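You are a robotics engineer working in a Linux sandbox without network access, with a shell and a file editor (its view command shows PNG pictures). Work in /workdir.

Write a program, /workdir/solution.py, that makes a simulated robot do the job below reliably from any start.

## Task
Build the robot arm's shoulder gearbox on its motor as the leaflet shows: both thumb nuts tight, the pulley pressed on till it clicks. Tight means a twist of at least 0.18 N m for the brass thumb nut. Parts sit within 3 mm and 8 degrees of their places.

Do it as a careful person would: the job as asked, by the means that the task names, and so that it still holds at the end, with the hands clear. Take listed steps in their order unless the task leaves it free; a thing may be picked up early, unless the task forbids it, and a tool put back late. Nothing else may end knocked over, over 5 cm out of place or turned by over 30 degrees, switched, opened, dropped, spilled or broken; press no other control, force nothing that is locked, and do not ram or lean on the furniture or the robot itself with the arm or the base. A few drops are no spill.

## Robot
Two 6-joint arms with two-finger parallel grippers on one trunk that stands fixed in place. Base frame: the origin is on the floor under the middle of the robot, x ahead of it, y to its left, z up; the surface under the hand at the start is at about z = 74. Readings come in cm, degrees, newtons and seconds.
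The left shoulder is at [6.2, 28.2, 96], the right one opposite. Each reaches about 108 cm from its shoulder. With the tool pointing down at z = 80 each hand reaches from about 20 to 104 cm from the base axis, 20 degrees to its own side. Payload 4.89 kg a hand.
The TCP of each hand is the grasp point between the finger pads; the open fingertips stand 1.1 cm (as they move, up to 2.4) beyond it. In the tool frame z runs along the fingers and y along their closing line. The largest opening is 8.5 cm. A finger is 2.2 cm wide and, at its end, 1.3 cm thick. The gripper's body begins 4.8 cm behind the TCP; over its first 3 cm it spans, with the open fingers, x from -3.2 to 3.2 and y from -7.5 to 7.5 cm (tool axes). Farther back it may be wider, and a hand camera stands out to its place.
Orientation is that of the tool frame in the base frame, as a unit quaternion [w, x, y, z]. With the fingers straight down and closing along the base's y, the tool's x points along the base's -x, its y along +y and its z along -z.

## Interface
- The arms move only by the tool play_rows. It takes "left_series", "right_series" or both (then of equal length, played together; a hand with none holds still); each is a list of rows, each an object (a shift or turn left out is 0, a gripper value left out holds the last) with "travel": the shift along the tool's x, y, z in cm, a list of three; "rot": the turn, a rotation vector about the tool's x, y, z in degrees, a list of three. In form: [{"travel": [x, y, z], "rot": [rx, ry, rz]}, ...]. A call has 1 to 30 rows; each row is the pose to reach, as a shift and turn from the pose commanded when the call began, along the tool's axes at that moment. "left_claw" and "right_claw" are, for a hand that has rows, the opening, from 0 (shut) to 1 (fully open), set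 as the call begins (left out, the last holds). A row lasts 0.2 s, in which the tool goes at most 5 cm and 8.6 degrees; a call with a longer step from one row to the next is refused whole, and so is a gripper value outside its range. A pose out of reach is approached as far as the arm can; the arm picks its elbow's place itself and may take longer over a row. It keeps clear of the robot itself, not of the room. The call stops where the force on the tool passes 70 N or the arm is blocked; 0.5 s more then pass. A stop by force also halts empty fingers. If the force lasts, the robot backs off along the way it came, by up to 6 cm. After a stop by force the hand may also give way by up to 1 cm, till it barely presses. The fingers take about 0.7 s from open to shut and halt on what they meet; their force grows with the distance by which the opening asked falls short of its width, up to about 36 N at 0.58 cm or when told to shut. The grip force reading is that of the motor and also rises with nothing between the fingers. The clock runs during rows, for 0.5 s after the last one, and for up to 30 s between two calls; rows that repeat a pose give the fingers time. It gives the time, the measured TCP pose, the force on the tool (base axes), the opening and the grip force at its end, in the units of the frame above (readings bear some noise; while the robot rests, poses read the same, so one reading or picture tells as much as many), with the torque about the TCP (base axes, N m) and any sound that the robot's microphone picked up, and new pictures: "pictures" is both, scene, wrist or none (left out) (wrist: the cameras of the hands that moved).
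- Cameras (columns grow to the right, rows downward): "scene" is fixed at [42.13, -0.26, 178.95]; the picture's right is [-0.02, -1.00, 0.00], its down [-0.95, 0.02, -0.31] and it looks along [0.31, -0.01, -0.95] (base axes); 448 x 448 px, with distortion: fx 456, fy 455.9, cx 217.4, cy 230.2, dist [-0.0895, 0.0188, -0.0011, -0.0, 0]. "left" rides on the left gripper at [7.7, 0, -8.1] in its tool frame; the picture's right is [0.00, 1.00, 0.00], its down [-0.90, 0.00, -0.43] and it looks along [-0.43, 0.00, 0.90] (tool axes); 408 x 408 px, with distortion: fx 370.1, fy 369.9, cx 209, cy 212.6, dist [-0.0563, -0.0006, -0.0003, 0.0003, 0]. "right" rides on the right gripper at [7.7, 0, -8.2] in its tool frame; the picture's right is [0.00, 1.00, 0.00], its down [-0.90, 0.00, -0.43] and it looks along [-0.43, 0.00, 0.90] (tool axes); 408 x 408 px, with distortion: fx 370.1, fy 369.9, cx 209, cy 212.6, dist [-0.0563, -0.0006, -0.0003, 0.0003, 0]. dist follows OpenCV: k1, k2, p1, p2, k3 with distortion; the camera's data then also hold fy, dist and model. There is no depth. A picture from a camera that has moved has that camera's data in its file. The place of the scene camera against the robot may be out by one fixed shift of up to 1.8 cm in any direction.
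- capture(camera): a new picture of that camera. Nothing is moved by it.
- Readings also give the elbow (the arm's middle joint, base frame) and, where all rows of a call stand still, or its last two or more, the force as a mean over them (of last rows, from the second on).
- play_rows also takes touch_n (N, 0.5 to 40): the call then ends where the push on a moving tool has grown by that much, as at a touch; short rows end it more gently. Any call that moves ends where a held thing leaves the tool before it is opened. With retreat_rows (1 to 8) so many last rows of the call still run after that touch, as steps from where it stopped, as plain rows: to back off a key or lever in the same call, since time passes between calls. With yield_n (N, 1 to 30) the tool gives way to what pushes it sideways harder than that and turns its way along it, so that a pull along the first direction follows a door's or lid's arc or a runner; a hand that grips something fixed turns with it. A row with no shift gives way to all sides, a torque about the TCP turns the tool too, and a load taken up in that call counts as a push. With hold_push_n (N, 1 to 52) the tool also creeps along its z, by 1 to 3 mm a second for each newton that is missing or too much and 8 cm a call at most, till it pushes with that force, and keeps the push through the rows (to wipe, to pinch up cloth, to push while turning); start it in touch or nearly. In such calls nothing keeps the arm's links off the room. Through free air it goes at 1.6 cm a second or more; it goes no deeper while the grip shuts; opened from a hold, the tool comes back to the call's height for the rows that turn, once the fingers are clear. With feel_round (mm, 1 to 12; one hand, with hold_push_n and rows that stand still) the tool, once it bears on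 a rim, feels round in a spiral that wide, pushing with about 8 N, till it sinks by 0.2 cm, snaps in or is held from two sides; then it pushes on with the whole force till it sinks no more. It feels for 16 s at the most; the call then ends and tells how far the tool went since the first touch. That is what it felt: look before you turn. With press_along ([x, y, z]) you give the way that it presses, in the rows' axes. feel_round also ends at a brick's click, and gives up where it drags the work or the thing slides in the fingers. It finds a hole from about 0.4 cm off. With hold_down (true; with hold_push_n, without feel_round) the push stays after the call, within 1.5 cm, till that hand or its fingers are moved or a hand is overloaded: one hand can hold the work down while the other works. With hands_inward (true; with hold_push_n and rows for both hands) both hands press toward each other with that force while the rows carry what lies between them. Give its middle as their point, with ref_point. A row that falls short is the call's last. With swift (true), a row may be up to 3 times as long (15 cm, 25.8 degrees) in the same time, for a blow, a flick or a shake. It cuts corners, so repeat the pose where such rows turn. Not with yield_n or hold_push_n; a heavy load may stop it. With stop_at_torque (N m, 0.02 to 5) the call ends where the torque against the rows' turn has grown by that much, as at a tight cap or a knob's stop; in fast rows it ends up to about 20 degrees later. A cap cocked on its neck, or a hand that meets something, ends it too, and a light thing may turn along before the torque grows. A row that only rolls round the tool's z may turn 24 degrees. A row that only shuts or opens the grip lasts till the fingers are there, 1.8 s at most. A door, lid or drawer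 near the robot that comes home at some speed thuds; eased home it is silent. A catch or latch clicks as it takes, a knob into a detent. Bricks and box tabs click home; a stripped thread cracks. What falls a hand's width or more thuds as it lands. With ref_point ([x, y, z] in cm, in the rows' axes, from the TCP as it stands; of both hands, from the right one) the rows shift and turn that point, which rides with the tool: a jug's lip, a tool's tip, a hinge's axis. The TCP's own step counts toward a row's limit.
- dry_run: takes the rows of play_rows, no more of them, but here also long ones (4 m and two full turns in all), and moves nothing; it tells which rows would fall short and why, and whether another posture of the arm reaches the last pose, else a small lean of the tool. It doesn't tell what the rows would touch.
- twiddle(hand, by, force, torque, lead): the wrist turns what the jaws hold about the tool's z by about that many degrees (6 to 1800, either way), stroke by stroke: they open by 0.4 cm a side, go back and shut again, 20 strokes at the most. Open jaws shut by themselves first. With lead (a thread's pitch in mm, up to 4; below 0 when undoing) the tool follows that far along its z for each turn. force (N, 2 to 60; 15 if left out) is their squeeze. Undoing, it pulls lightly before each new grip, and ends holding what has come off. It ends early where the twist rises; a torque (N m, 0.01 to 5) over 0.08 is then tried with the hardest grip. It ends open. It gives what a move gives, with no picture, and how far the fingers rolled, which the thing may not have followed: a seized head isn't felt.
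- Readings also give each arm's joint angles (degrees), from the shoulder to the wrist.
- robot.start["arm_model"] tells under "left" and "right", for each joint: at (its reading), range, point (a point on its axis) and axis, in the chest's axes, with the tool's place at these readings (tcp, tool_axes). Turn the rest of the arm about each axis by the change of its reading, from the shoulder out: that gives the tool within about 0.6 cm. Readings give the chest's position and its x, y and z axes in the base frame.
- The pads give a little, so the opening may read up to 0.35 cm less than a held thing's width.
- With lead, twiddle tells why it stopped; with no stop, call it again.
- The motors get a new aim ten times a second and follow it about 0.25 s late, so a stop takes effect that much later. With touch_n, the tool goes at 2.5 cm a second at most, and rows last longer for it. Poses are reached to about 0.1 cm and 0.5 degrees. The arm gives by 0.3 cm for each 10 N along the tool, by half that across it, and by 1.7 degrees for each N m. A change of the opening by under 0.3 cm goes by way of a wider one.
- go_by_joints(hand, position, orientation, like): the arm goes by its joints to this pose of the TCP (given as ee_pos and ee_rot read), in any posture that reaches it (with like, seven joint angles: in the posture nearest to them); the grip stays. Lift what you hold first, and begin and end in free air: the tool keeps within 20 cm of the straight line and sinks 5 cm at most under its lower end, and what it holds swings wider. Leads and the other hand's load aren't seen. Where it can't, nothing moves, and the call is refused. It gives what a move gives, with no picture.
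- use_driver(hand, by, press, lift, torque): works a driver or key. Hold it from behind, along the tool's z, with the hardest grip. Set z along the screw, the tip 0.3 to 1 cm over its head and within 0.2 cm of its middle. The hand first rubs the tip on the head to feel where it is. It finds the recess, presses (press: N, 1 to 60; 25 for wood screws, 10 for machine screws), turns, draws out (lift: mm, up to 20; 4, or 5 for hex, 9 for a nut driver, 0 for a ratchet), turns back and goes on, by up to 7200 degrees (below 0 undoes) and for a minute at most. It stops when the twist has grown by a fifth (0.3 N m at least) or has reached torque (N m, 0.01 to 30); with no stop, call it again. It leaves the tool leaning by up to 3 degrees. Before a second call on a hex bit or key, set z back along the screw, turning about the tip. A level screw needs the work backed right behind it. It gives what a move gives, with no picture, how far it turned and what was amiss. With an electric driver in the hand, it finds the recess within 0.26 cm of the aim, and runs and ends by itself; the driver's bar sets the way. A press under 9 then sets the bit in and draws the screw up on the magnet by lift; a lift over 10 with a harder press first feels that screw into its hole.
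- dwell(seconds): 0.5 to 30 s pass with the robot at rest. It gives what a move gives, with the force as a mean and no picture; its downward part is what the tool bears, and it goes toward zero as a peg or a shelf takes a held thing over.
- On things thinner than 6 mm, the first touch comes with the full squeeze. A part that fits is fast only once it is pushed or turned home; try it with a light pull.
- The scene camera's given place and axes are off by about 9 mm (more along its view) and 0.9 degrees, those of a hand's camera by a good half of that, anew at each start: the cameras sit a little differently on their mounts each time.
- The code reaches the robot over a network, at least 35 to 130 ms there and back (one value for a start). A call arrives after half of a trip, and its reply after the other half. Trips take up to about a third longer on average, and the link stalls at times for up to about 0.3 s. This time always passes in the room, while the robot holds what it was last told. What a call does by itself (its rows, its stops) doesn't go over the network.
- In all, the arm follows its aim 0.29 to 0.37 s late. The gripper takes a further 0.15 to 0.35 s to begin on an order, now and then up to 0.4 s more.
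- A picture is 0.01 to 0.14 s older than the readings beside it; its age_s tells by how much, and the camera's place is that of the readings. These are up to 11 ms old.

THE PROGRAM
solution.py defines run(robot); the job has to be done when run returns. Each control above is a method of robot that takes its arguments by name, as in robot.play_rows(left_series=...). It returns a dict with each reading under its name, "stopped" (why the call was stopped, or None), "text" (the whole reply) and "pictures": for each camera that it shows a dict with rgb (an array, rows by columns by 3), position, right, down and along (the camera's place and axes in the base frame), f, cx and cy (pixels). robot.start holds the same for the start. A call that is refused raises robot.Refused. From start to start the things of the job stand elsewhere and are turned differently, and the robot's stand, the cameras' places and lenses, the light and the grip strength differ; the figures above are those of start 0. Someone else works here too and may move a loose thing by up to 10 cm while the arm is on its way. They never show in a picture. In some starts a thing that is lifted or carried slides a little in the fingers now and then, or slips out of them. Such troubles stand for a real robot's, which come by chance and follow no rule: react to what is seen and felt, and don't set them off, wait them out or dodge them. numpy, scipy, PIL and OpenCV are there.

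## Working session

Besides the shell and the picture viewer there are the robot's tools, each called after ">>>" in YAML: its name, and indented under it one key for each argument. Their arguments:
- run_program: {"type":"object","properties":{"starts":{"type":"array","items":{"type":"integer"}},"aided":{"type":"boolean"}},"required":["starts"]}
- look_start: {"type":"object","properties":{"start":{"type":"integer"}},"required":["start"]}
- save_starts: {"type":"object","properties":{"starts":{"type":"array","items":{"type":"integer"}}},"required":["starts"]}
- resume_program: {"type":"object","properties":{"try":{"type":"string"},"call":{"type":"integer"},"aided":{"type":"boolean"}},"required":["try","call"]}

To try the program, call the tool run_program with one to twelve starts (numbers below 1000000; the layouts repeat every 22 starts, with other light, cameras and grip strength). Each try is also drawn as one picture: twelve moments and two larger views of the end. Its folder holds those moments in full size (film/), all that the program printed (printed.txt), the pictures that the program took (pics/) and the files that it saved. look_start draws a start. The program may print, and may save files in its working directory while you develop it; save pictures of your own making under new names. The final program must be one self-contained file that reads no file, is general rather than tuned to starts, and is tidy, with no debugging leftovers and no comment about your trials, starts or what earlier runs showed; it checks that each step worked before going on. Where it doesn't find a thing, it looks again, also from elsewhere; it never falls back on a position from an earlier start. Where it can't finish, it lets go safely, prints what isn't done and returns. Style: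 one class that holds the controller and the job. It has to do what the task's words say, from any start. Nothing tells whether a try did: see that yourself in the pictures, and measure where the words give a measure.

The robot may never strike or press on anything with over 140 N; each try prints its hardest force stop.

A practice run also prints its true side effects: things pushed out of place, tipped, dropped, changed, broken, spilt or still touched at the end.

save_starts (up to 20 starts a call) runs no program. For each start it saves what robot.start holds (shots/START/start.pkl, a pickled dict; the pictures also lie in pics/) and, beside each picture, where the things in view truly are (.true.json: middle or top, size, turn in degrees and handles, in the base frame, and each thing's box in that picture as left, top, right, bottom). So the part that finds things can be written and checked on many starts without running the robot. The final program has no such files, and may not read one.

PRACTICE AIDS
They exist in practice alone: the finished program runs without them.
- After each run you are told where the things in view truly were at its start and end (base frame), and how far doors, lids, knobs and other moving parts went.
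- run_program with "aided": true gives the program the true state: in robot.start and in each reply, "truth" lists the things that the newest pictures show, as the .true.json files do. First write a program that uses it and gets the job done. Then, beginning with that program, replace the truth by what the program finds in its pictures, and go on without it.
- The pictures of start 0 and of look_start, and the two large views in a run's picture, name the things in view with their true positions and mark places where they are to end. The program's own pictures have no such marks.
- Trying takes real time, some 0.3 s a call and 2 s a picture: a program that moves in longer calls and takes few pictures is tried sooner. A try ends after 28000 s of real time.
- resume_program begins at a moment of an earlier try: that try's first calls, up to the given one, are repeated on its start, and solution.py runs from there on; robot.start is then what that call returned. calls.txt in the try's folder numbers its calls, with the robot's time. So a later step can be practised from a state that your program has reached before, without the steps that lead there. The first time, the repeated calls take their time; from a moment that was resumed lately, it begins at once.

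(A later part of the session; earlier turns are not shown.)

View /workdir/runs/053_start416/film.png

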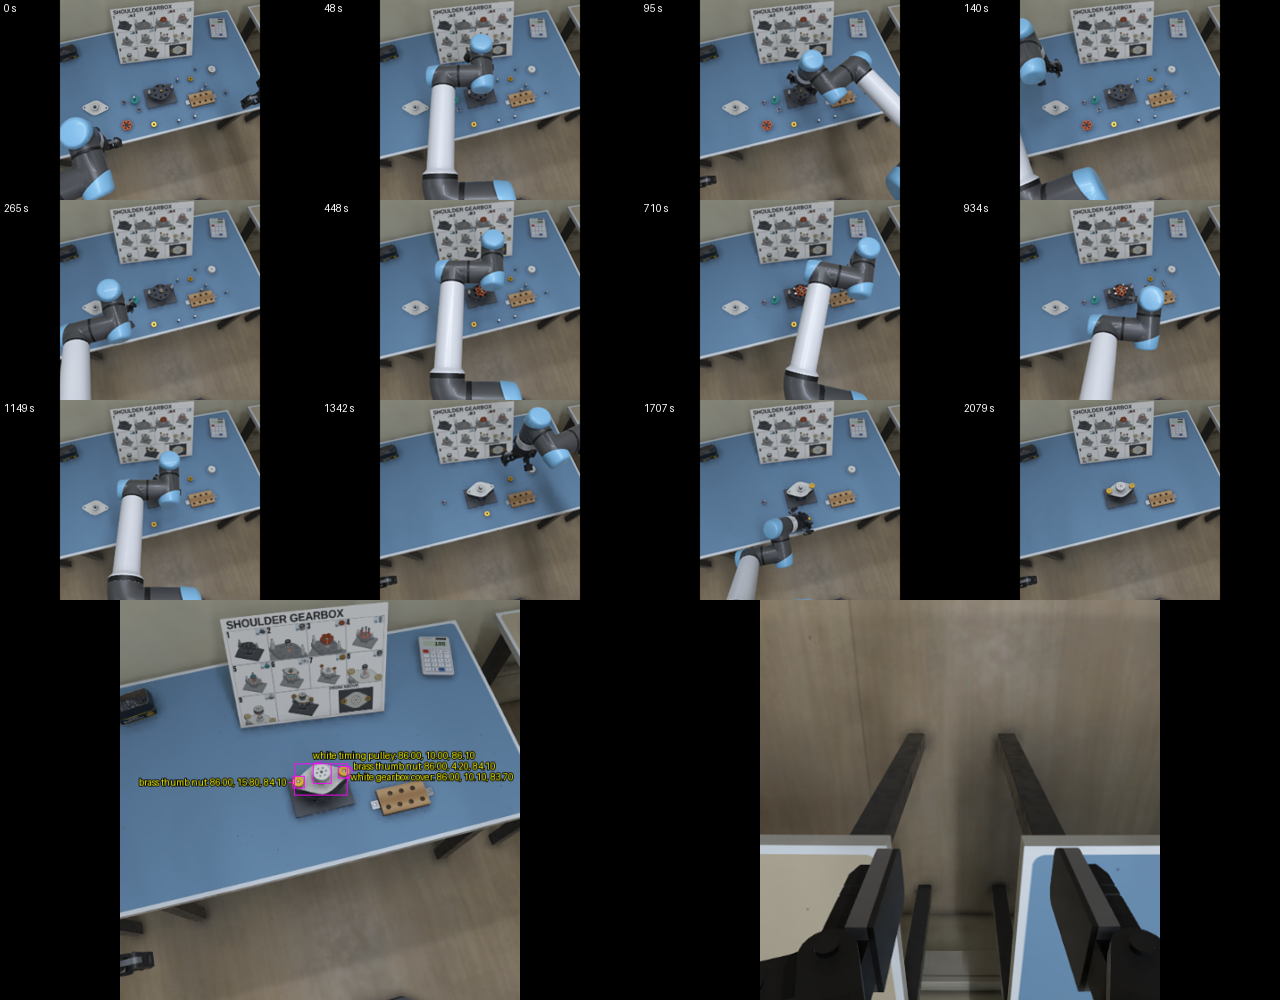

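```bash
cd /workdir/dev; python t44.py '../runs/053_start*' && echo ok
```

```text
ok
```

View /tmp/m.png

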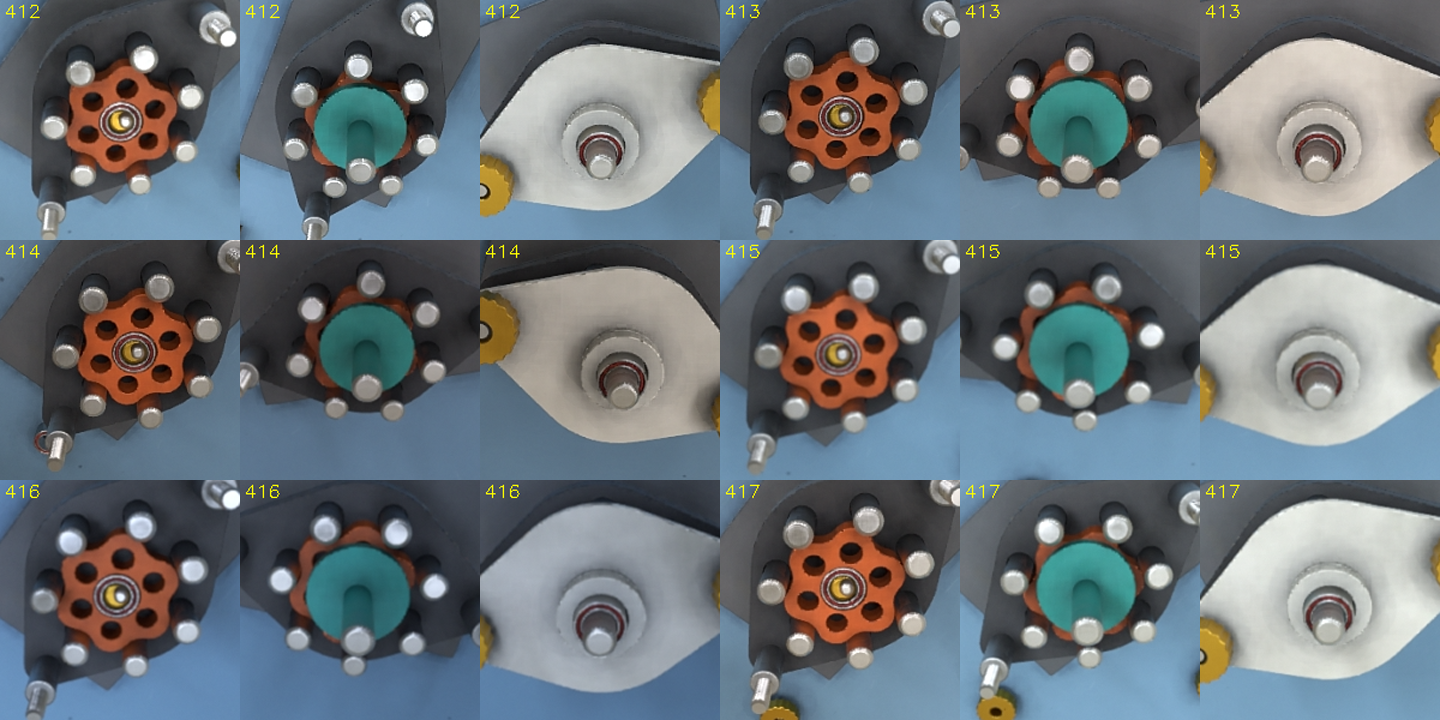

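```bash
cd /workdir; sed -n 80,369p dev/b_parts.py; grep -n "open(\|pickle\|truth\|trial\|start[0-9]" solution.py; diff solution.py dev/good6/solution.py && echo same
```

```text
                                circles(polar(1.7, SIXTHS, 1.2), 0.52, 12, False)),
                    body=[np.r_[lobes(0.0)[0], lobes(1.2)[0]]]),
    "rotor": upright(["teal"], 2.2, 1.2, 2.6, face=circles([0, 0, 1.4], 2.2, 48), shape=[column(0, 2.2, 0.8, 1.4)],
                     body=[column(0, 2.2, 0.8, 1.4), column(0, 1.9, 0.0, 0.8), column(0, 0.6, 1.4, 5.5)], slide=2.7),
    "nut": upright(["brass"], 1.4, 2.8, 0.4, face=circles([0, 0, 1.4], 1.35, 48), shape=[column(0, 1.4, 1.2, 1.4)],
                   body=[column(0, 1.4, 0.4, 1.4), column(0, 0.8, 0.0, 0.4)]),
    "bearing": upright(["red"], 1.0, 2.0, 0.5, face=circles([0, 0, 1.3], 0.81, 36),
                       body=[column(0, 1.0, 0.0, 1.3)], shape=[column(0, 0.95, 1.2, 1.3)]),
    "pin": upright(["steel", "white"], 0.6, 1.2, 2.45, least=0.8, face=circles([0, 0, 3.36], 0.54, 32),
                   body=[column(0, 0.6, 0.0, 3.4)], shape=[column(0, 0.6, 3.3, 3.4)], tint="glint"),
}
PARTS.update({
    "lying pin": tipped("pin", 90, 1.7, 0.2, 0.7, "pin", colours=["steel"], least=0.55, period=180, slack=1.3,
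                        face=bar(3.4, 0.95, 0.9), shape=[slab(3.3, 0.7, 0.9, 1.0)]),
    "lying bearing": tipped("bearing", 90, 0.65, 0.2, 0.9, "bearing", tint="glint", period=180,
                            shape=[slab(1.3, 1.1, 1.6, 1.7)]),
    "lying nut": tipped("nut", 90, 0.9, 0.2, 0.7, "nut"),
    "lying pulley": tipped("pulley", 90, 0.9, 0.7, 0.7, "pulley", tint="bright"),
    "lying rotor": tipped("rotor", 113, 3.8, 0.2, 0.0, "rotor"),
    "leaning rotor": tipped("rotor", 57, 3.8, 2.0, 0.0, "rotor"),
    "inverted nut": tipped("nut", 180, 0.0, 0.2, 0.2, "lying nut", face=circles([0, 0, 1.0], 1.35, 48)),
    "inverted pulley": tipped("pulley", 180, 0.0, 0.2, 0.0, "lying pulley", face=circles([0, 0, 1.8], 2.1, 72)),
})
BY_ITS_ENDS = Record(width=3.4, grip=0.75, across=0.0, period=180, slack=0.7)
NEEDED = {"bearing": 2, "disc": 1, "pin": 7, "rotor": 1, "cover": 1, "nut": 2, "pulley": 1}
MOTOR_POSTS = [column(0, 0.3, 0.0, CAM_TIP)] + [
    post for x in (STUD_RADIUS, -STUD_RADIUS)
    for post in (column(x, 0.7, 0.0, STANDOFF_TOP), column(x, 0.4, STANDOFF_TOP, STUD_TOP))]
MOTOR_BODY = MOTOR_POSTS + [
    np.concatenate([lozenge(4.5, 1.3, z)[0] for z in (0.0, -0.8, -1.6)]),
    column(0, 4.0, -PLATE_HEIGHT, 0.0), slab(16.0, 11.2, -PLATE_HEIGHT, BASE_HEIGHT - PLATE_HEIGHT)]
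UNDER_PLATE = np.concatenate([lozenge(4.5, 1.3, z)[0] for z in np.arange(-5.4, -1.6, 0.8)])
SHADES = {"steel": (1, 0, 0), "white": (1, 0, 0), "orange": (1, 0, -0.5), "brass": (1, 0, -1), "teal": (-1, 1.5, -0.5),
          "red": (2, -2, 0)}
CELL = 0.15
LEANS = (0.0, -10.0, -20.0, -30.0, 20.0, 30.0, 40.0, 50.0, 58.0)


def placed(points, thing):
    """Points of a thing's own frame in the base frame."""
    return thing.place + points @ turn("z", thing.yaw).T


def body_of(part):
    """Points on a part, in the base frame."""
    return placed(np.concatenate(PARTS[part.kind].body), part)


def depth_in(mask):
    """How far each cell of the table's grid lies inside the mask; below 0 outside."""
    return CELL * (ndimage.distance_transform_edt(mask) - ndimage.distance_transform_edt(~mask))


def family(kind):
    """The name of a part, whichever way up it is."""
    return kind.split()[-1]


def kinds_of(name):
    """The ways in which a part may lie that differ in their outline."""
    return [kind for kind, spec in PARTS.items() if family(kind) == name and spec.tilt != 180]


def margin(kind):
    """How far inside the table's mat a part must be: the white rim round it looks like a lying pin."""
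    return 0.8 if kind == "lying pin" else -1.0


def height_of(kind):
    return np.concatenate(PARTS[kind].body)[:, 2].max()


def covers(piece, point):
    """Whether a convex piece lies over or under the point."""
    hull = cv2.convexHull(piece[:, :2].astype(np.float32))
    return cv2.pointPolygonTest(hull, (float(point[0]), float(point[1])), False) > 0


def ramp(value, zero, one):
    return np.clip((value - zero) / (one - zero), 0.0, 1.0)


def sort_colours(view):
    """The view, with masks of its colours as judged against the table's, which is the bluest large thing in it."""
    rgb = cv2.GaussianBlur(view.rgb + 4.0, (0, 0), 0.8)
    blueness = cv2.blur(np.log(rgb[..., 2] / rgb[..., 0]), (7, 7))[view.clear > 0]
    view.table = np.median(rgb[view.clear > 0][blueness > np.percentile(blueness, 85) - 0.15], 0)
    red, green, blue = np.moveaxis(np.log(rgb / view.table), -1, 0)
    warm, verdant = red - blue, green - (red + blue) / 2
    grey = ramp(warm, 0.15, 0.35) * ramp(warm, 0.85, 0.7) * ramp(abs(verdant + 0.03), 0.13, 0.08)
    grey = np.maximum(grey, ramp(rgb.min(2), 205.0, 230.0) * ramp(red, 0.15, 0.3))  # too bright to show a colour
    orange = ramp(warm, 1.0, 1.2) * ramp(verdant, 0.02, -0.05)
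    masks = {
        "table": ramp(abs(warm), 0.2, 0.12) * ramp(abs(verdant), 0.12, 0.07),
        "steel": grey * ramp(red, -0.35, -0.1),
        "bright": grey * ramp(red, -0.08, 0.12),
        "glint": grey * ramp(red, -0.25, -0.05) * ramp(red - ndimage.grey_opening(red, 23), 0.18, 0.38),
        "white": grey * ramp(red, 0.15, 0.35),
        "orange": orange,
        "lit orange": orange * ramp(red, 0.15, 0.4),
        "brass": ramp(warm, 0.5, 0.8) * ramp(verdant, 0.1, 0.18),
        "teal": ramp(warm, 0.1, -0.1) * ramp(verdant, 0.12, 0.25),
        "red": ramp(warm, 0.25, 0.45) * ramp(warm, 1.4, 1.1) * ramp(verdant, -0.06, -0.13),
        "wood": ramp(warm, 0.7, 0.85) * ramp(warm, 1.45, 1.25) * ramp(abs(verdant - 0.02), 0.14, 0.09),
    }
    view.masks = {colour: mask.astype(np.float16) for colour, mask in masks.items()}
    view.unclaimed = view.clear.copy()
    return view


def stencil(kind, yaw, cell):
    """A filter that answers 1 where the part's face lies, turned by the yaw."""
    spec = PARTS[kind]
    points, normals = (array @ turn("z", yaw).T for array in spec.face)
    middle = int((spec.radius + 0.9) / cell)
    kernel = np.zeros((2 * middle + 1,) * 2, np.float32)
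    taps = ((0.0, 1.0), (-0.48, -0.5), (0.48, -0.5)) if kind == "bearing" else ((-0.22, 1.0), (0.25, -1.0))
    for offset, weight in taps:
        at = (points + offset * normals)[:, :2] / cell + middle
        low, rest = np.floor(at).astype(int), at % 1.0
        for corner in ((0, 0), (0, 1), (1, 0), (1, 1)):
            np.add.at(kernel, tuple((low + corner).T), weight * (1 - abs(rest - corner)).prod(1) / len(points))
    return kernel


def overlay(views, grid, colours):
    """The colours' masks at the grid's points, as a mean over the views that see them, and the views' weight."""
    total, weight = np.zeros((len(colours),) + grid.shape[:2], np.float32), np.zeros(grid.shape[:2], np.float32)
    for view in views:
        u, v = np.moveaxis(project(view, grid).astype(np.float32), -1, 0)
        steep = -unit(grid - view.position)[..., 2]
        seen = cv2.remap(view.unclaimed, u, v, cv2.INTER_NEAREST) * ramp(steep, 0.5, 1.0).astype(np.float32) ** 2
        weight += seen
        for layer, colour in zip(total, colours):
            layer += seen * cv2.remap(view.masks[colour].astype(np.float32), u, v, cv2.INTER_LINEAR)
    return total / np.maximum(weight, 1e-3), weight


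def match(views, kind, grid, cell):
    """How well a part of the kind, standing at each of the grid's points, explains the views; and its yaw."""
    spec = PARTS[kind]
    masks, _ = overlay(views, grid + spec.face[0][0, 2] * UP, spec.colours)
    best, best_yaw = np.full(grid.shape[:2], -1.0, np.float32), np.zeros(grid.shape[:2])
    for yaw in np.arange(0.0, max(spec.period, 1), 4.0):
        kernel = stencil(kind, yaw, cell)
        score = np.max([cv2.filter2D(mask, -1, kernel, borderType=cv2.BORDER_CONSTANT) for mask in masks], 0)
        best_yaw[score > best] = yaw
        best = np.maximum(best, score)
    return best, best_yaw


def silhouette(view, pieces):
    """The pixels that convex pieces cover."""
    mask = np.zeros(view.clear.shape, np.uint8)
    for piece in filter(len, pieces):
        cv2.fillConvexPoly(mask, cv2.convexHull(project(view, piece).round().astype(np.int32)), 1)
    return mask


def claim(views, thing, body):
    """Keeps the outline of a known thing out of all later matches in these views."""
    for view in views:
        view.unclaimed *= 1 - silhouette(view, [placed(piece, thing) for piece in body])


def traces(views, kind, grid, heights):
    """Points over the grid at which two views or more show the tint of a part of the kind, the plainest first."""
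    spec, cell = PARTS[kind], grid[1, 0, 0] - grid[0, 0, 0]
    spread = 0.4 * np.ptp(spec.shape[0][:, :2], axis=0).min() / cell
    volume = []
    for height in heights:
        layers = [overlay([view], grid + height * UP, [spec.tint]) for view in views]
        layers = np.sort([ndimage.gaussian_filter(masks[0] * (weight > 0.1), spread) for masks, weight in layers], 0)
        volume.append(layers[-2] * (1.0 + layers.mean(0)))
    volume = np.array(volume)
    peaks = np.argwhere((volume == ndimage.maximum_filter(volume, (9, 11, 11))) & (volume > 0.1))
    return [grid[i, j] + heights[k] * UP for k, i, j in sorted(peaks, key=lambda peak: -volume[tuple(peak)])]


def fit_shape(views, kind, point):
    """Moves and turns a part about the point till its shape best covers what has its tint in the views."""
    spec = PARTS[kind]
    middle = np.concatenate(spec.shape).mean(0)
    window = point + column(0, PARTS[family(kind)].radius + 1.7, -1.0, 1.0)
    patches = []
    for view in views:
        tinted = cv2.morphologyEx(view.masks[spec.tint] * view.unclaimed, cv2.MORPH_CLOSE, np.ones((3, 3), np.uint8))
        patches.append(ndimage.binary_fill_holes(tinted > 0.4) * silhouette(view, [window]))

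    def part_at(values):
        return Record(kind=kind, place=values[:3] - turn("z", values[3]) @ middle, yaw=values[3])

    def overlap(values):
        pieces = [placed(piece, part_at(values)) for piece in spec.shape]
        drawn = [silhouette(view, pieces) & (view.unclaimed > 0) for view in views]
        return (sum(np.count_nonzero(a & b) for a, b in zip(drawn, patches))
                / max(1, sum(np.count_nonzero(a | b) for a, b in zip(drawn, patches))))

    fits, period = [], max(spec.period, 1)
    for first in np.arange(0.0, period, 180.0):
        values = max((np.r_[point, first + yaw] for yaw in np.arange(0.0, min(period, 180), 15.0)), key=overlap)
        score = overlap(values)
        for step in (0.5, 0.25, 0.12, 0.06):
            moves = step * np.diag([1.0, 1.0, 2.0, 24.0])[:4 if spec.period else 3]
            while True:
                best, at = max(((overlap(at), at) for at in values + np.r_[moves, -moves]), key=lambda pair: pair[0])
                if best <= score:
                    break
                score, values = best, at
        fits.append(Record(**vars(part_at(values)), score=score))
    return max(fits, key=lambda part: part.score)


def measure(view, kind, place, yaw):
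    """Fits a part's face to the edges in the view. Gives place, yaw and the share of the outline that fits."""
    spec = PARTS[kind]
    points, normals = spec.face
    shade = 100.0 * view.rgb / view.table @ SHADES[spec.colours[0]]

    def outline(values):
        return placed(points + values[3] * normals, Record(place=np.r_[values[:2], place[2]], yaw=values[2]))

    def misfit(values):
        errors = ((project(view, outline(values)) - pixels) * across).sum(1) * weight
        return np.r_[errors, (values - guess) * [1.0, 1.0, 0.01 if spec.period else 100.0, 10.0]]

    values = guess = np.r_[place[:2], yaw, 0.0]
    for reach in (4.0, 2.5, 1.5):
        pixels, across, contrast = find_edges(view, shade, outline(values), normals @ turn("z", values[2]).T, reach,
                                              ridge=kind == "bearing")
        weight = np.clip(contrast / max(np.percentile(contrast, 75), 1e-6), 0.0, 1.0)
        values = least_squares(misfit, values, loss="soft_l1", f_scale=0.4).x
    share = np.mean((weight > 0.15) & (abs(misfit(values)[:-4]) < 0.8 * weight))
    return np.r_[values[:2], place[2]], values[2], share


def sight(view, kind, place, reach):
    """The best match for a part within the reach of a place, with its score, measured."""
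    grid = level_grid(place, PARTS[kind].radius + reach + 1.5, 0.1)
    score, yaws = match([view], kind, grid, 0.1)
    score[np.linalg.norm(grid - place, axis=2) > reach] = -1.0
    cell = np.unravel_index(score.argmax(), score.shape)
    place, yaw, share = measure(view, kind, grid[cell], yaws[cell])
    return Record(kind=kind, place=place, yaw=yaw, score=score[cell], share=share)


def is_inverted(view, part):
    """Whether a nut shows the edge of its hub, or a pulley the side without small holes."""
    name = family(part.kind)
    radii = {"nut": 0.65, "pulley": 0.95}[name] + np.linspace(0.0, 0.4, 9)[:, None]
    shade = sample(view.rgb[..., 0], project(view, part.place + polar(radii, np.arange(72) * 5.0, height_of(name))))
    return bool(np.percentile(shade, 3) < 0.85 * np.median(shade)) == (name == "nut")


def clearance(points, position, axes, boxes):
    """The least distance from the hand's boxes to the points that stand higher than its lowest corner."""
    tips = boxes[0, 1] * [[1, 1, 1], [1, -1, 1], [-1, 1, 1], [-1, -1, 1]]
    local = (points[points[:, 2] > (position + tips @ axes.T)[:, 2].min() - 0.05] - position) @ axes
    local[:, 1] = abs(local[:, 1])
    outside = np.maximum(boxes[:, None, 0] - local, local - boxes[:, None, 1])
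    return np.min(np.linalg.norm(np.maximum(outside, 0.0), axis=2) + np.minimum(outside.max(2), 0.0), initial=9.0)


def grip_pose(hold, place, yaw, lean=0.0):
    """The tool's pose when it holds a part that stands at the place. A leant tool holds by its lowest corner."""
    axes, along = attitude(yaw, lean), np.clip(-lean / 42.0, -1.0, 1.0)
    height = hold.grip + (1.1 - abs(along)) * abs(np.sin(np.radians(lean)))
    return place + height * UP - axes @ [along, 0.0, fingertip(hold.width)], axes


def touch_pose(point, yaw, lean, side):
    """The tool's pose, leant sideways too, in which the lowest part of the shut fingertips is at the point."""
    axes = attitude(yaw, lean) @ turn("x", side)
    return point - axes @ np.r_[np.clip(-2.0 * axes[2, :2], -1.0, 1.0) * [1.0, 1.2], fingertip(0.0)], axes


def find_drive_pins(view, foot):
    """The turn of a held rotor that is seen from the side, and how far it beats any other turn."""
    side = unit(np.cross(UP, foot - view.position))
    slope = np.linalg.norm([ndimage.gaussian_filter(np.log(layer + 20.0), 0.9, order=(0, 1))
                            for layer in np.moveaxis(view.rgb, -1, 0)], axis=0)
    yaws = np.arange(0.0, 60.0, 0.25)
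    flanks = np.array([edge * side + z * UP for edge in (-0.19, 0.19) for z in (0.15, 0.3, 0.45, 0.6)])
    points = foot + polar(1.7, yaws[:, None] + np.arange(6) * 60.0)[:, :, None] + flanks
    score = np.max([np.sqrt(sample(slope, project(view, points + shift * side + lift * UP))).mean((1, 2))
                    for shift in np.arange(-0.3, 0.31, 0.02) for lift in np.arange(-0.3, 0.31, 0.1)], 0)
    yaw = yaws[score.argmax()]
    return yaw, score.max() / score[abs(wrap(yaws - yaw, 60.0)) > 6.0].max()


same
```

>>> run_program:
  starts: [418,419,420,421,422,430]

```text
start 418: the program ran to its end; ended at 1644 s after 730 calls; force stops 0; side effects: none; picture: runs/054_start418/film.png
truly, at the start (base frame, cm): steel bearing middle [95.7, 7.8, 74.6], turned 27.0 degrees; steel bearing middle [71.4, 14.0, 74.6], turned -114.0 degrees; orange lobed disc middle [84.0, -4.2, 74.6], turned 109.0 degrees; steel ring pin middle [72.8, 19.0, 75.7], turned -64.0 degrees; steel ring pin middle [84.5, -14.3, 75.7], turned 155.0 degrees; steel ring pin middle [82.1, 24.3, 75.7], turned 122.0 degrees; steel ring pin middle [89.9, 9.6, 75.7], turned 145.0 degrees; steel ring pin middle [88.6, 23.8, 75.7], turned 51.0 degrees; steel ring pin middle [66.1, -14.5, 75.7], turned -22.0 degrees; steel ring pin middle [65.7, 11.6, 75.7], turned -71.0 degrees; teal output rotor middle [76.8, 45.8, 76.8], turned 6.0 degrees; white gearbox cover middle [97.1, 36.3, 74.8], turned 15.0 degrees; brass thumb nut middle [64.9, -20.8, 74.7], turned 109.0 degrees; brass thumb nut middle [68.7, 6.2, 74.7], turned -94.0 degrees; white timing pulley middle [93.4, -11.1, 74.9], turned -168.0 degrees
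truly, at the end (base frame, cm): steel ring pin middle [77.9, 10.7, 81.1], turned 174.0 degrees; white gearbox cover middle [81.0, 10.1, 83.7], turned 90.0 degrees; brass thumb nut middle [81.0, 15.8, 84.1], turned 125.0 degrees; brass thumb nut middle [81.0, 4.2, 84.1], turned -108.0 degrees; white timing pulley middle [81.0, 10.0, 86.1], turned -149.0 degrees
Trouble: the fingers missed the bearing.
Trouble: the disc slipped out of the fingers.
Trouble: the pin slipped out of the fingers.
The gearbox is built: both nuts are tight and the pulley has clicked.

start 419: the program ran to its end; ended at 1587 s after 669 calls; force stops 0; side effects: none; picture: runs/054_start419/film.png
truly, at the start (base frame, cm): steel bearing middle [90.7, 24.0, 74.6], turned -66.0 degrees; steel bearing middle [66.4, -6.9, 74.6], turned -164.0 degrees; orange lobed disc middle [95.0, 13.7, 74.6], turned -56.0 degrees; steel ring pin middle [93.0, -15.7, 75.7], turned -38.0 degrees; steel ring pin middle [89.8, -20.8, 75.7], turned 92.0 degrees; steel ring pin middle [78.4, -34.3, 75.7], turned 5.0 degrees; steel ring pin middle [81.2, -12.1, 75.7], turned 175.0 degrees; steel ring pin middle [98.0, 0.1, 75.7], turned -87.0 degrees; steel ring pin middle [85.6, -13.7, 75.7], turned -79.0 degrees; steel ring pin middle [74.1, -31.5, 74.6], turned -2.0 degrees; teal output rotor middle [64.4, 8.5, 76.8], turned 11.0 degrees; white gearbox cover middle [86.3, 35.8, 74.8], turned -6.0 degrees; brass thumb nut middle [69.4, 1.1, 74.7], turned -44.0 degrees; brass thumb nut middle [98.1, -25.8, 74.7], turned -136.0 degrees; white timing pulley middle [93.5, -9.8, 74.9], turned 111.0 degrees; shoulder motor middle [81.0, 0.0, 79.3], turned -90.0 degrees
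truly, at the end (base frame, cm): steel bearing middle [81.0, 0.0, 84.4], turned -89.0 degrees; steel ring pin middle [77.9, 0.7, 81.1], turned -77.0 degrees; teal output rotor middle [81.0, 0.0, 83.5], turned 32.0 degrees; white gearbox cover middle [81.0, 0.0, 83.7], turned -90.0 degrees; brass thumb nut middle [81.0, -5.8, 84.1], turned -86.0 degrees; brass thumb nut middle [81.0, 5.8, 84.1], turned -127.0 degrees; white timing pulley middle [81.0, 0.0, 86.1], turned 90.0 degrees
Trouble: the fingers missed the cover.
The gearbox is built: both nuts are tight and the pulley has clicked.

start 420: the program ran to its end; ended at 1366 s after 607 calls; force stops 0; side effects: none; picture: runs/054_start420/film.png
truly, at the start (base frame, cm): steel bearing middle [93.2, 27.1, 74.6], turned 91.0 degrees; steel bearing middle [73.7, 32.6, 74.6], turned 52.0 degrees; orange lobed disc middle [76.1, 9.5, 74.6], turned 170.0 degrees; steel ring pin middle [88.0, 29.9, 75.7], turned 156.0 degrees; steel ring pin middle [70.3, 11.4, 75.7], turned -68.0 degrees; steel ring pin middle [69.2, -7.4, 75.7], turned 100.0 degrees; steel ring pin middle [84.0, 2.6, 75.7], turned -72.0 degrees; steel ring pin middle [85.1, -15.0, 75.7], turned -87.0 degrees; steel ring pin middle [99.7, 10.9, 75.7], turned -79.0 degrees; steel ring pin middle [69.2, 4.9, 75.7], turned 141.0 degrees; teal output rotor middle [81.8, 37.3, 76.8], turned 145.0 degrees; white gearbox cover middle [95.4, 40.1, 74.8], turned -92.0 degrees; brass thumb nut middle [96.7, -15.2, 74.7], turned -50.0 degrees; brass thumb nut middle [79.6, 28.4, 74.7], turned 60.0 degrees; white timing pulley middle [98.2, 1.7, 74.9], turned -38.0 degrees
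truly, at the end (base frame, cm): steel ring pin middle [82.9, 15.7, 81.1], turned 11.0 degrees; white gearbox cover middle [86.0, 15.0, 83.7], turned -90.0 degrees; brass thumb nut middle [86.0, 20.8, 84.1], turned -51.0 degrees; brass thumb nut middle [86.0, 9.2, 84.1], turned 33.0 degrees; white timing pulley middle [86.0, 15.0, 86.1], turned -30.0 degrees
The gearbox is built: both nuts are tight and the pulley has clicked.

start 421: the program ran to its end; ended at 1487 s after 658 calls; force stops 0; side effects: none; picture: runs/054_start421/film.png
truly, at the start (base frame, cm): steel bearing middle [84.6, -4.3, 74.6], turned -96.0 degrees; steel bearing middle [88.6, 24.0, 74.6], turned -107.0 degrees; orange lobed disc middle [91.5, 8.7, 74.6], turned 32.0 degrees; steel ring pin middle [62.0, 2.3, 75.7], turned -4.0 degrees; steel ring pin middle [78.6, -10.0, 75.7], turned 71.0 degrees; steel ring pin middle [89.2, -12.3, 75.7], turned -138.0 degrees; steel ring pin middle [69.9, 6.0, 75.7], turned -13.0 degrees; steel ring pin middle [89.8, -5.0, 75.7], turned -78.0 degrees; steel ring pin middle [90.5, 17.8, 75.7], turned 175.0 degrees; steel ring pin middle [68.3, -1.8, 75.7], turned 89.0 degrees; teal output rotor middle [88.0, 29.7, 76.8], turned -73.0 degrees; white gearbox cover middle [72.6, 32.4, 74.8], turned 67.0 degrees; brass thumb nut middle [65.7, 10.5, 74.7], turned -156.0 degrees; brass thumb nut middle [63.7, -21.3, 74.7], turned -31.0 degrees; white timing pulley middle [90.4, -19.8, 74.9], turned -16.0 degrees; shoulder motor middle [81.0, 10.0, 79.3], turned -90.0 degrees
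truly, at the end (base frame, cm): steel ring pin middle [77.9, 10.7, 81.1], turned -119.0 degrees; steel ring pin middle [78.5, 8.0, 81.1], turned -138.0 degrees; white gearbox cover middle [81.0, 10.0, 83.7], turned 90.0 degrees; brass thumb nut middle [81.0, 4.2, 84.1], turned -171.0 degrees; brass thumb nut middle [81.0, 15.8, 84.1], turned -17.0 degrees; white timing pulley middle [81.0, 10.0, 86.1], turned 30.0 degrees
Trouble: the fingers missed the disc.
The gearbox is built: both nuts are tight and the pulley has clicked.

start 422: the program ran to its end; ended at 1442 s after 606 calls; force stops 0; side effects: none; picture: runs/054_start422/film.png
truly, at the start (base frame, cm): steel bearing middle [70.0, 16.2, 74.6], turned -122.0 degrees; steel bearing middle [85.5, 6.7, 74.6], turned 28.0 degrees; orange lobed disc middle [77.6, 18.6, 74.6], turned -101.0 degrees; steel ring pin middle [65.8, -20.4, 75.7], turned 52.0 degrees; steel ring pin middle [68.5, -13.0, 75.7], turned 90.0 degrees; steel ring pin middle [92.7, -9.3, 75.7], turned 119.0 degrees; steel ring pin middle [64.8, -12.0, 75.7], turned -123.0 degrees; steel ring pin middle [65.1, -8.2, 75.7], turned -79.0 degrees; steel ring pin middle [82.3, -28.1, 75.7], turned -129.0 degrees; steel ring pin middle [64.8, -30.0, 75.7], turned -115.0 degrees; teal output rotor middle [77.4, 27.0, 76.8], turned 156.0 degrees; white gearbox cover middle [67.8, 2.5, 74.8], turned 70.0 degrees; brass thumb nut middle [90.6, -38.3, 74.7], turned 118.0 degrees; brass thumb nut middle [91.1, 1.6, 74.7], turned -179.0 degrees; white timing pulley middle [92.8, -27.9, 74.9], turned 43.0 degrees
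truly, at the end (base frame, cm): steel bearing middle [81.0, -5.0, 84.4], turned -1.0 degrees; steel ring pin middle [77.9, -4.3, 81.1], turned -113.0 degrees; teal output rotor middle [81.0, -5.0, 83.5], turned 147.0 degrees; white gearbox cover middle [81.0, -4.9, 83.7], turned 90.0 degrees; brass thumb nut middle [81.0, -10.8, 84.1], turned 106.0 degrees; brass thumb nut middle [81.0, 0.8, 84.1], turned -157.0 degrees; white timing pulley middle [81.0, -5.0, 86.1], turned 30.0 degrees
Trouble: the fingers missed the bearing.
The gearbox is built: both nuts are tight and the pulley has clicked.

start 430: the program ran to its end; ended at 1445 s after 676 calls; force stops 0; side effects: none; picture: runs/054_start430/film.png
truly, at the start (base frame, cm): steel bearing middle [67.1, 19.9, 74.6], turned 163.0 degrees; steel bearing middle [71.9, 20.0, 74.6], turned -148.0 degrees; orange lobed disc middle [77.1, 47.8, 74.6], turned 39.0 degrees; steel ring pin middle [97.4, 3.6, 75.7], turned 96.0 degrees; steel ring pin middle [92.5, 5.6, 75.7], turned 17.0 degrees; steel ring pin middle [72.2, 11.5, 75.7], turned 56.0 degrees; steel ring pin middle [88.3, -3.2, 75.7], turned 167.0 degrees; steel ring pin middle [65.3, -0.3, 75.7], turned 152.0 degrees; steel ring pin middle [68.2, 24.4, 75.7], turned 123.0 degrees; steel ring pin middle [75.4, -16.5, 74.6], turned -169.0 degrees; teal output rotor middle [73.4, 33.2, 76.8], turned -8.0 degrees; white gearbox cover middle [87.8, 41.4, 74.8], turned -103.0 degrees; brass thumb nut middle [66.8, -13.6, 74.7], turned -8.0 degrees; brass thumb nut middle [82.5, -17.5, 74.7], turned 87.0 degrees; white timing pulley middle [92.4, 19.2, 74.9], turned 18.0 degrees; shoulder motor middle [81.0, 15.0, 79.3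], turned -90.0 degrees
truly, at the end (base frame, cm): steel ring pin middle [77.9, 15.7, 81.1], turned 146.0 degrees; white gearbox cover middle [81.0, 15.0, 83.7], turned -90.0 degrees; brass thumb nut middle [81.0, 9.2, 84.1], turned -12.0 degrees; brass thumb nut middle [81.0, 20.8, 84.1], turned 98.0 degrees; white timing pulley middle [81.0, 15.0, 86.1], turned 30.0 degrees
Trouble: the cover slipped out of the fingers.
The gearbox is built: both nuts are tight and the pulley has clicked.
```

```bash
cd /workdir/dev; python t44.py '../runs/054_start*' && echo ok; python - <<'EOF'
import cv2,glob,numpy as np
ims=[]
for d in sorted(glob.glob('/workdir/runs/05[34]_start*')):
    im=cv2.imread(d+'/film.png')[600:1000,120:520].copy()
    cv2.putText(im,d.split('start')[1],(5,390),0,0.8,(0,255,255),2); ims.append(im)
cv2.imwrite('/tmp/ends.png',np.vstack([np.hstack(ims[i:i+4]) for i in (0,4,8)]))
EOF
cat ../runs/05[34]_start*/printed.txt | sort | uniq -c
```

```text
ok
     12 The gearbox is built: both nuts are tight and the pulley has clicked.
      1 Trouble: the bearing slid in the fingers.
      1 Trouble: the cover slipped out of the fingers.
      1 Trouble: the disc slipped out of the fingers.
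      2 Trouble: the fingers missed the bearing.
      2 Trouble: the fingers missed the cover.
      2 Trouble: the fingers missed the disc.
      1 Trouble: the fingers missed the nut.
      2 Trouble: the nut slipped out of the fingers.
      4 Trouble: the pin slipped out of the fingers.
```

View /tmp/m.png

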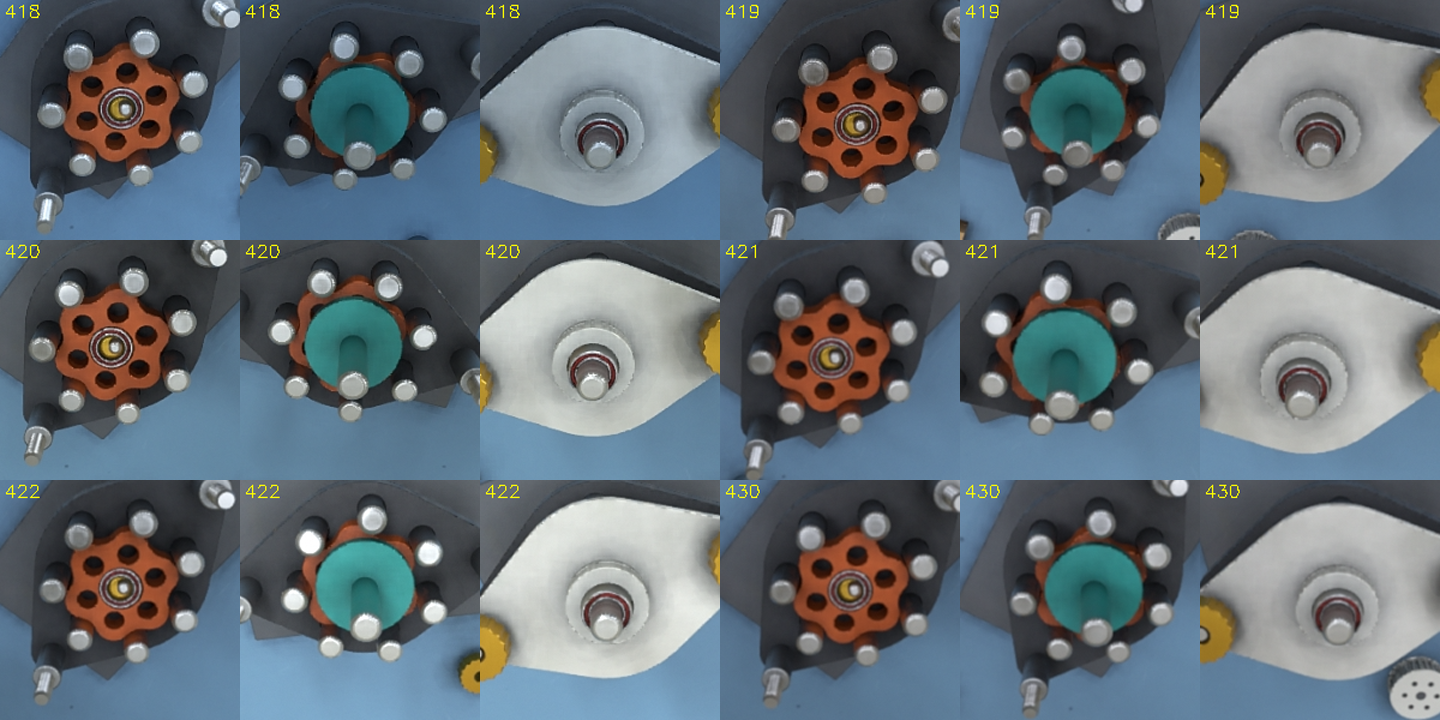

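View /tmp/ends.png

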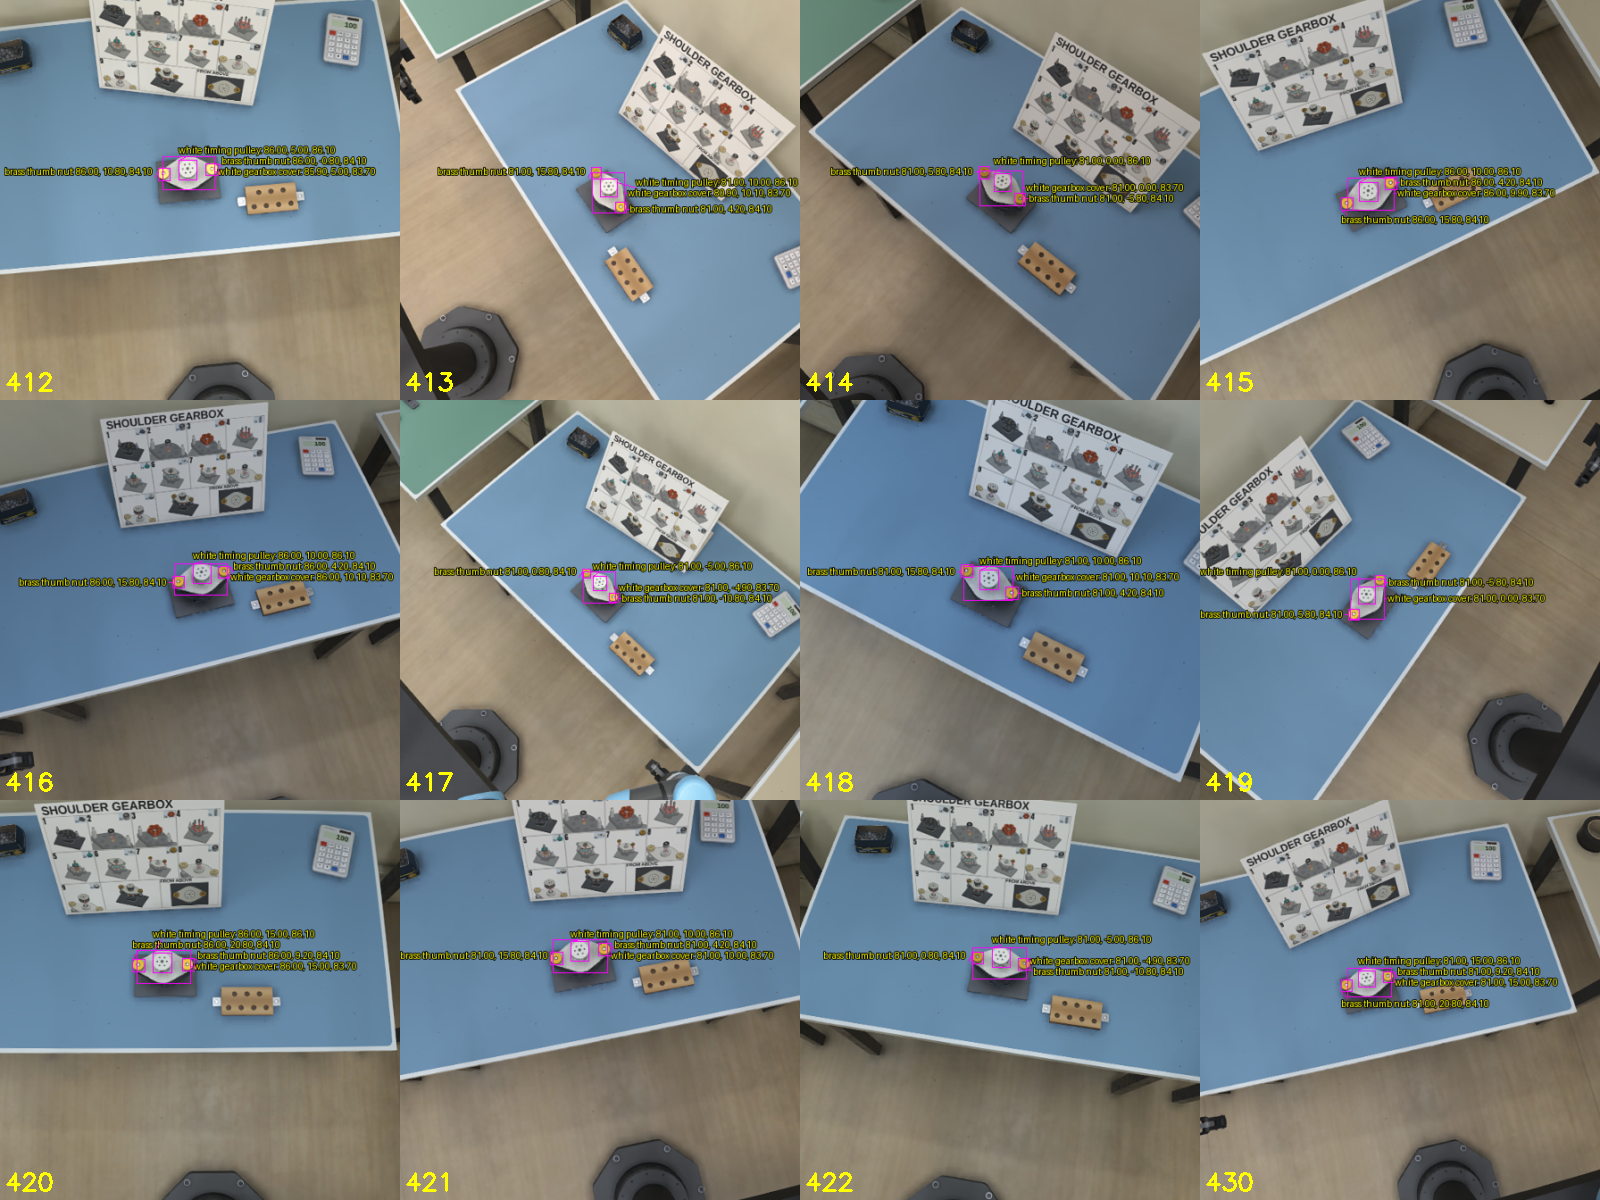

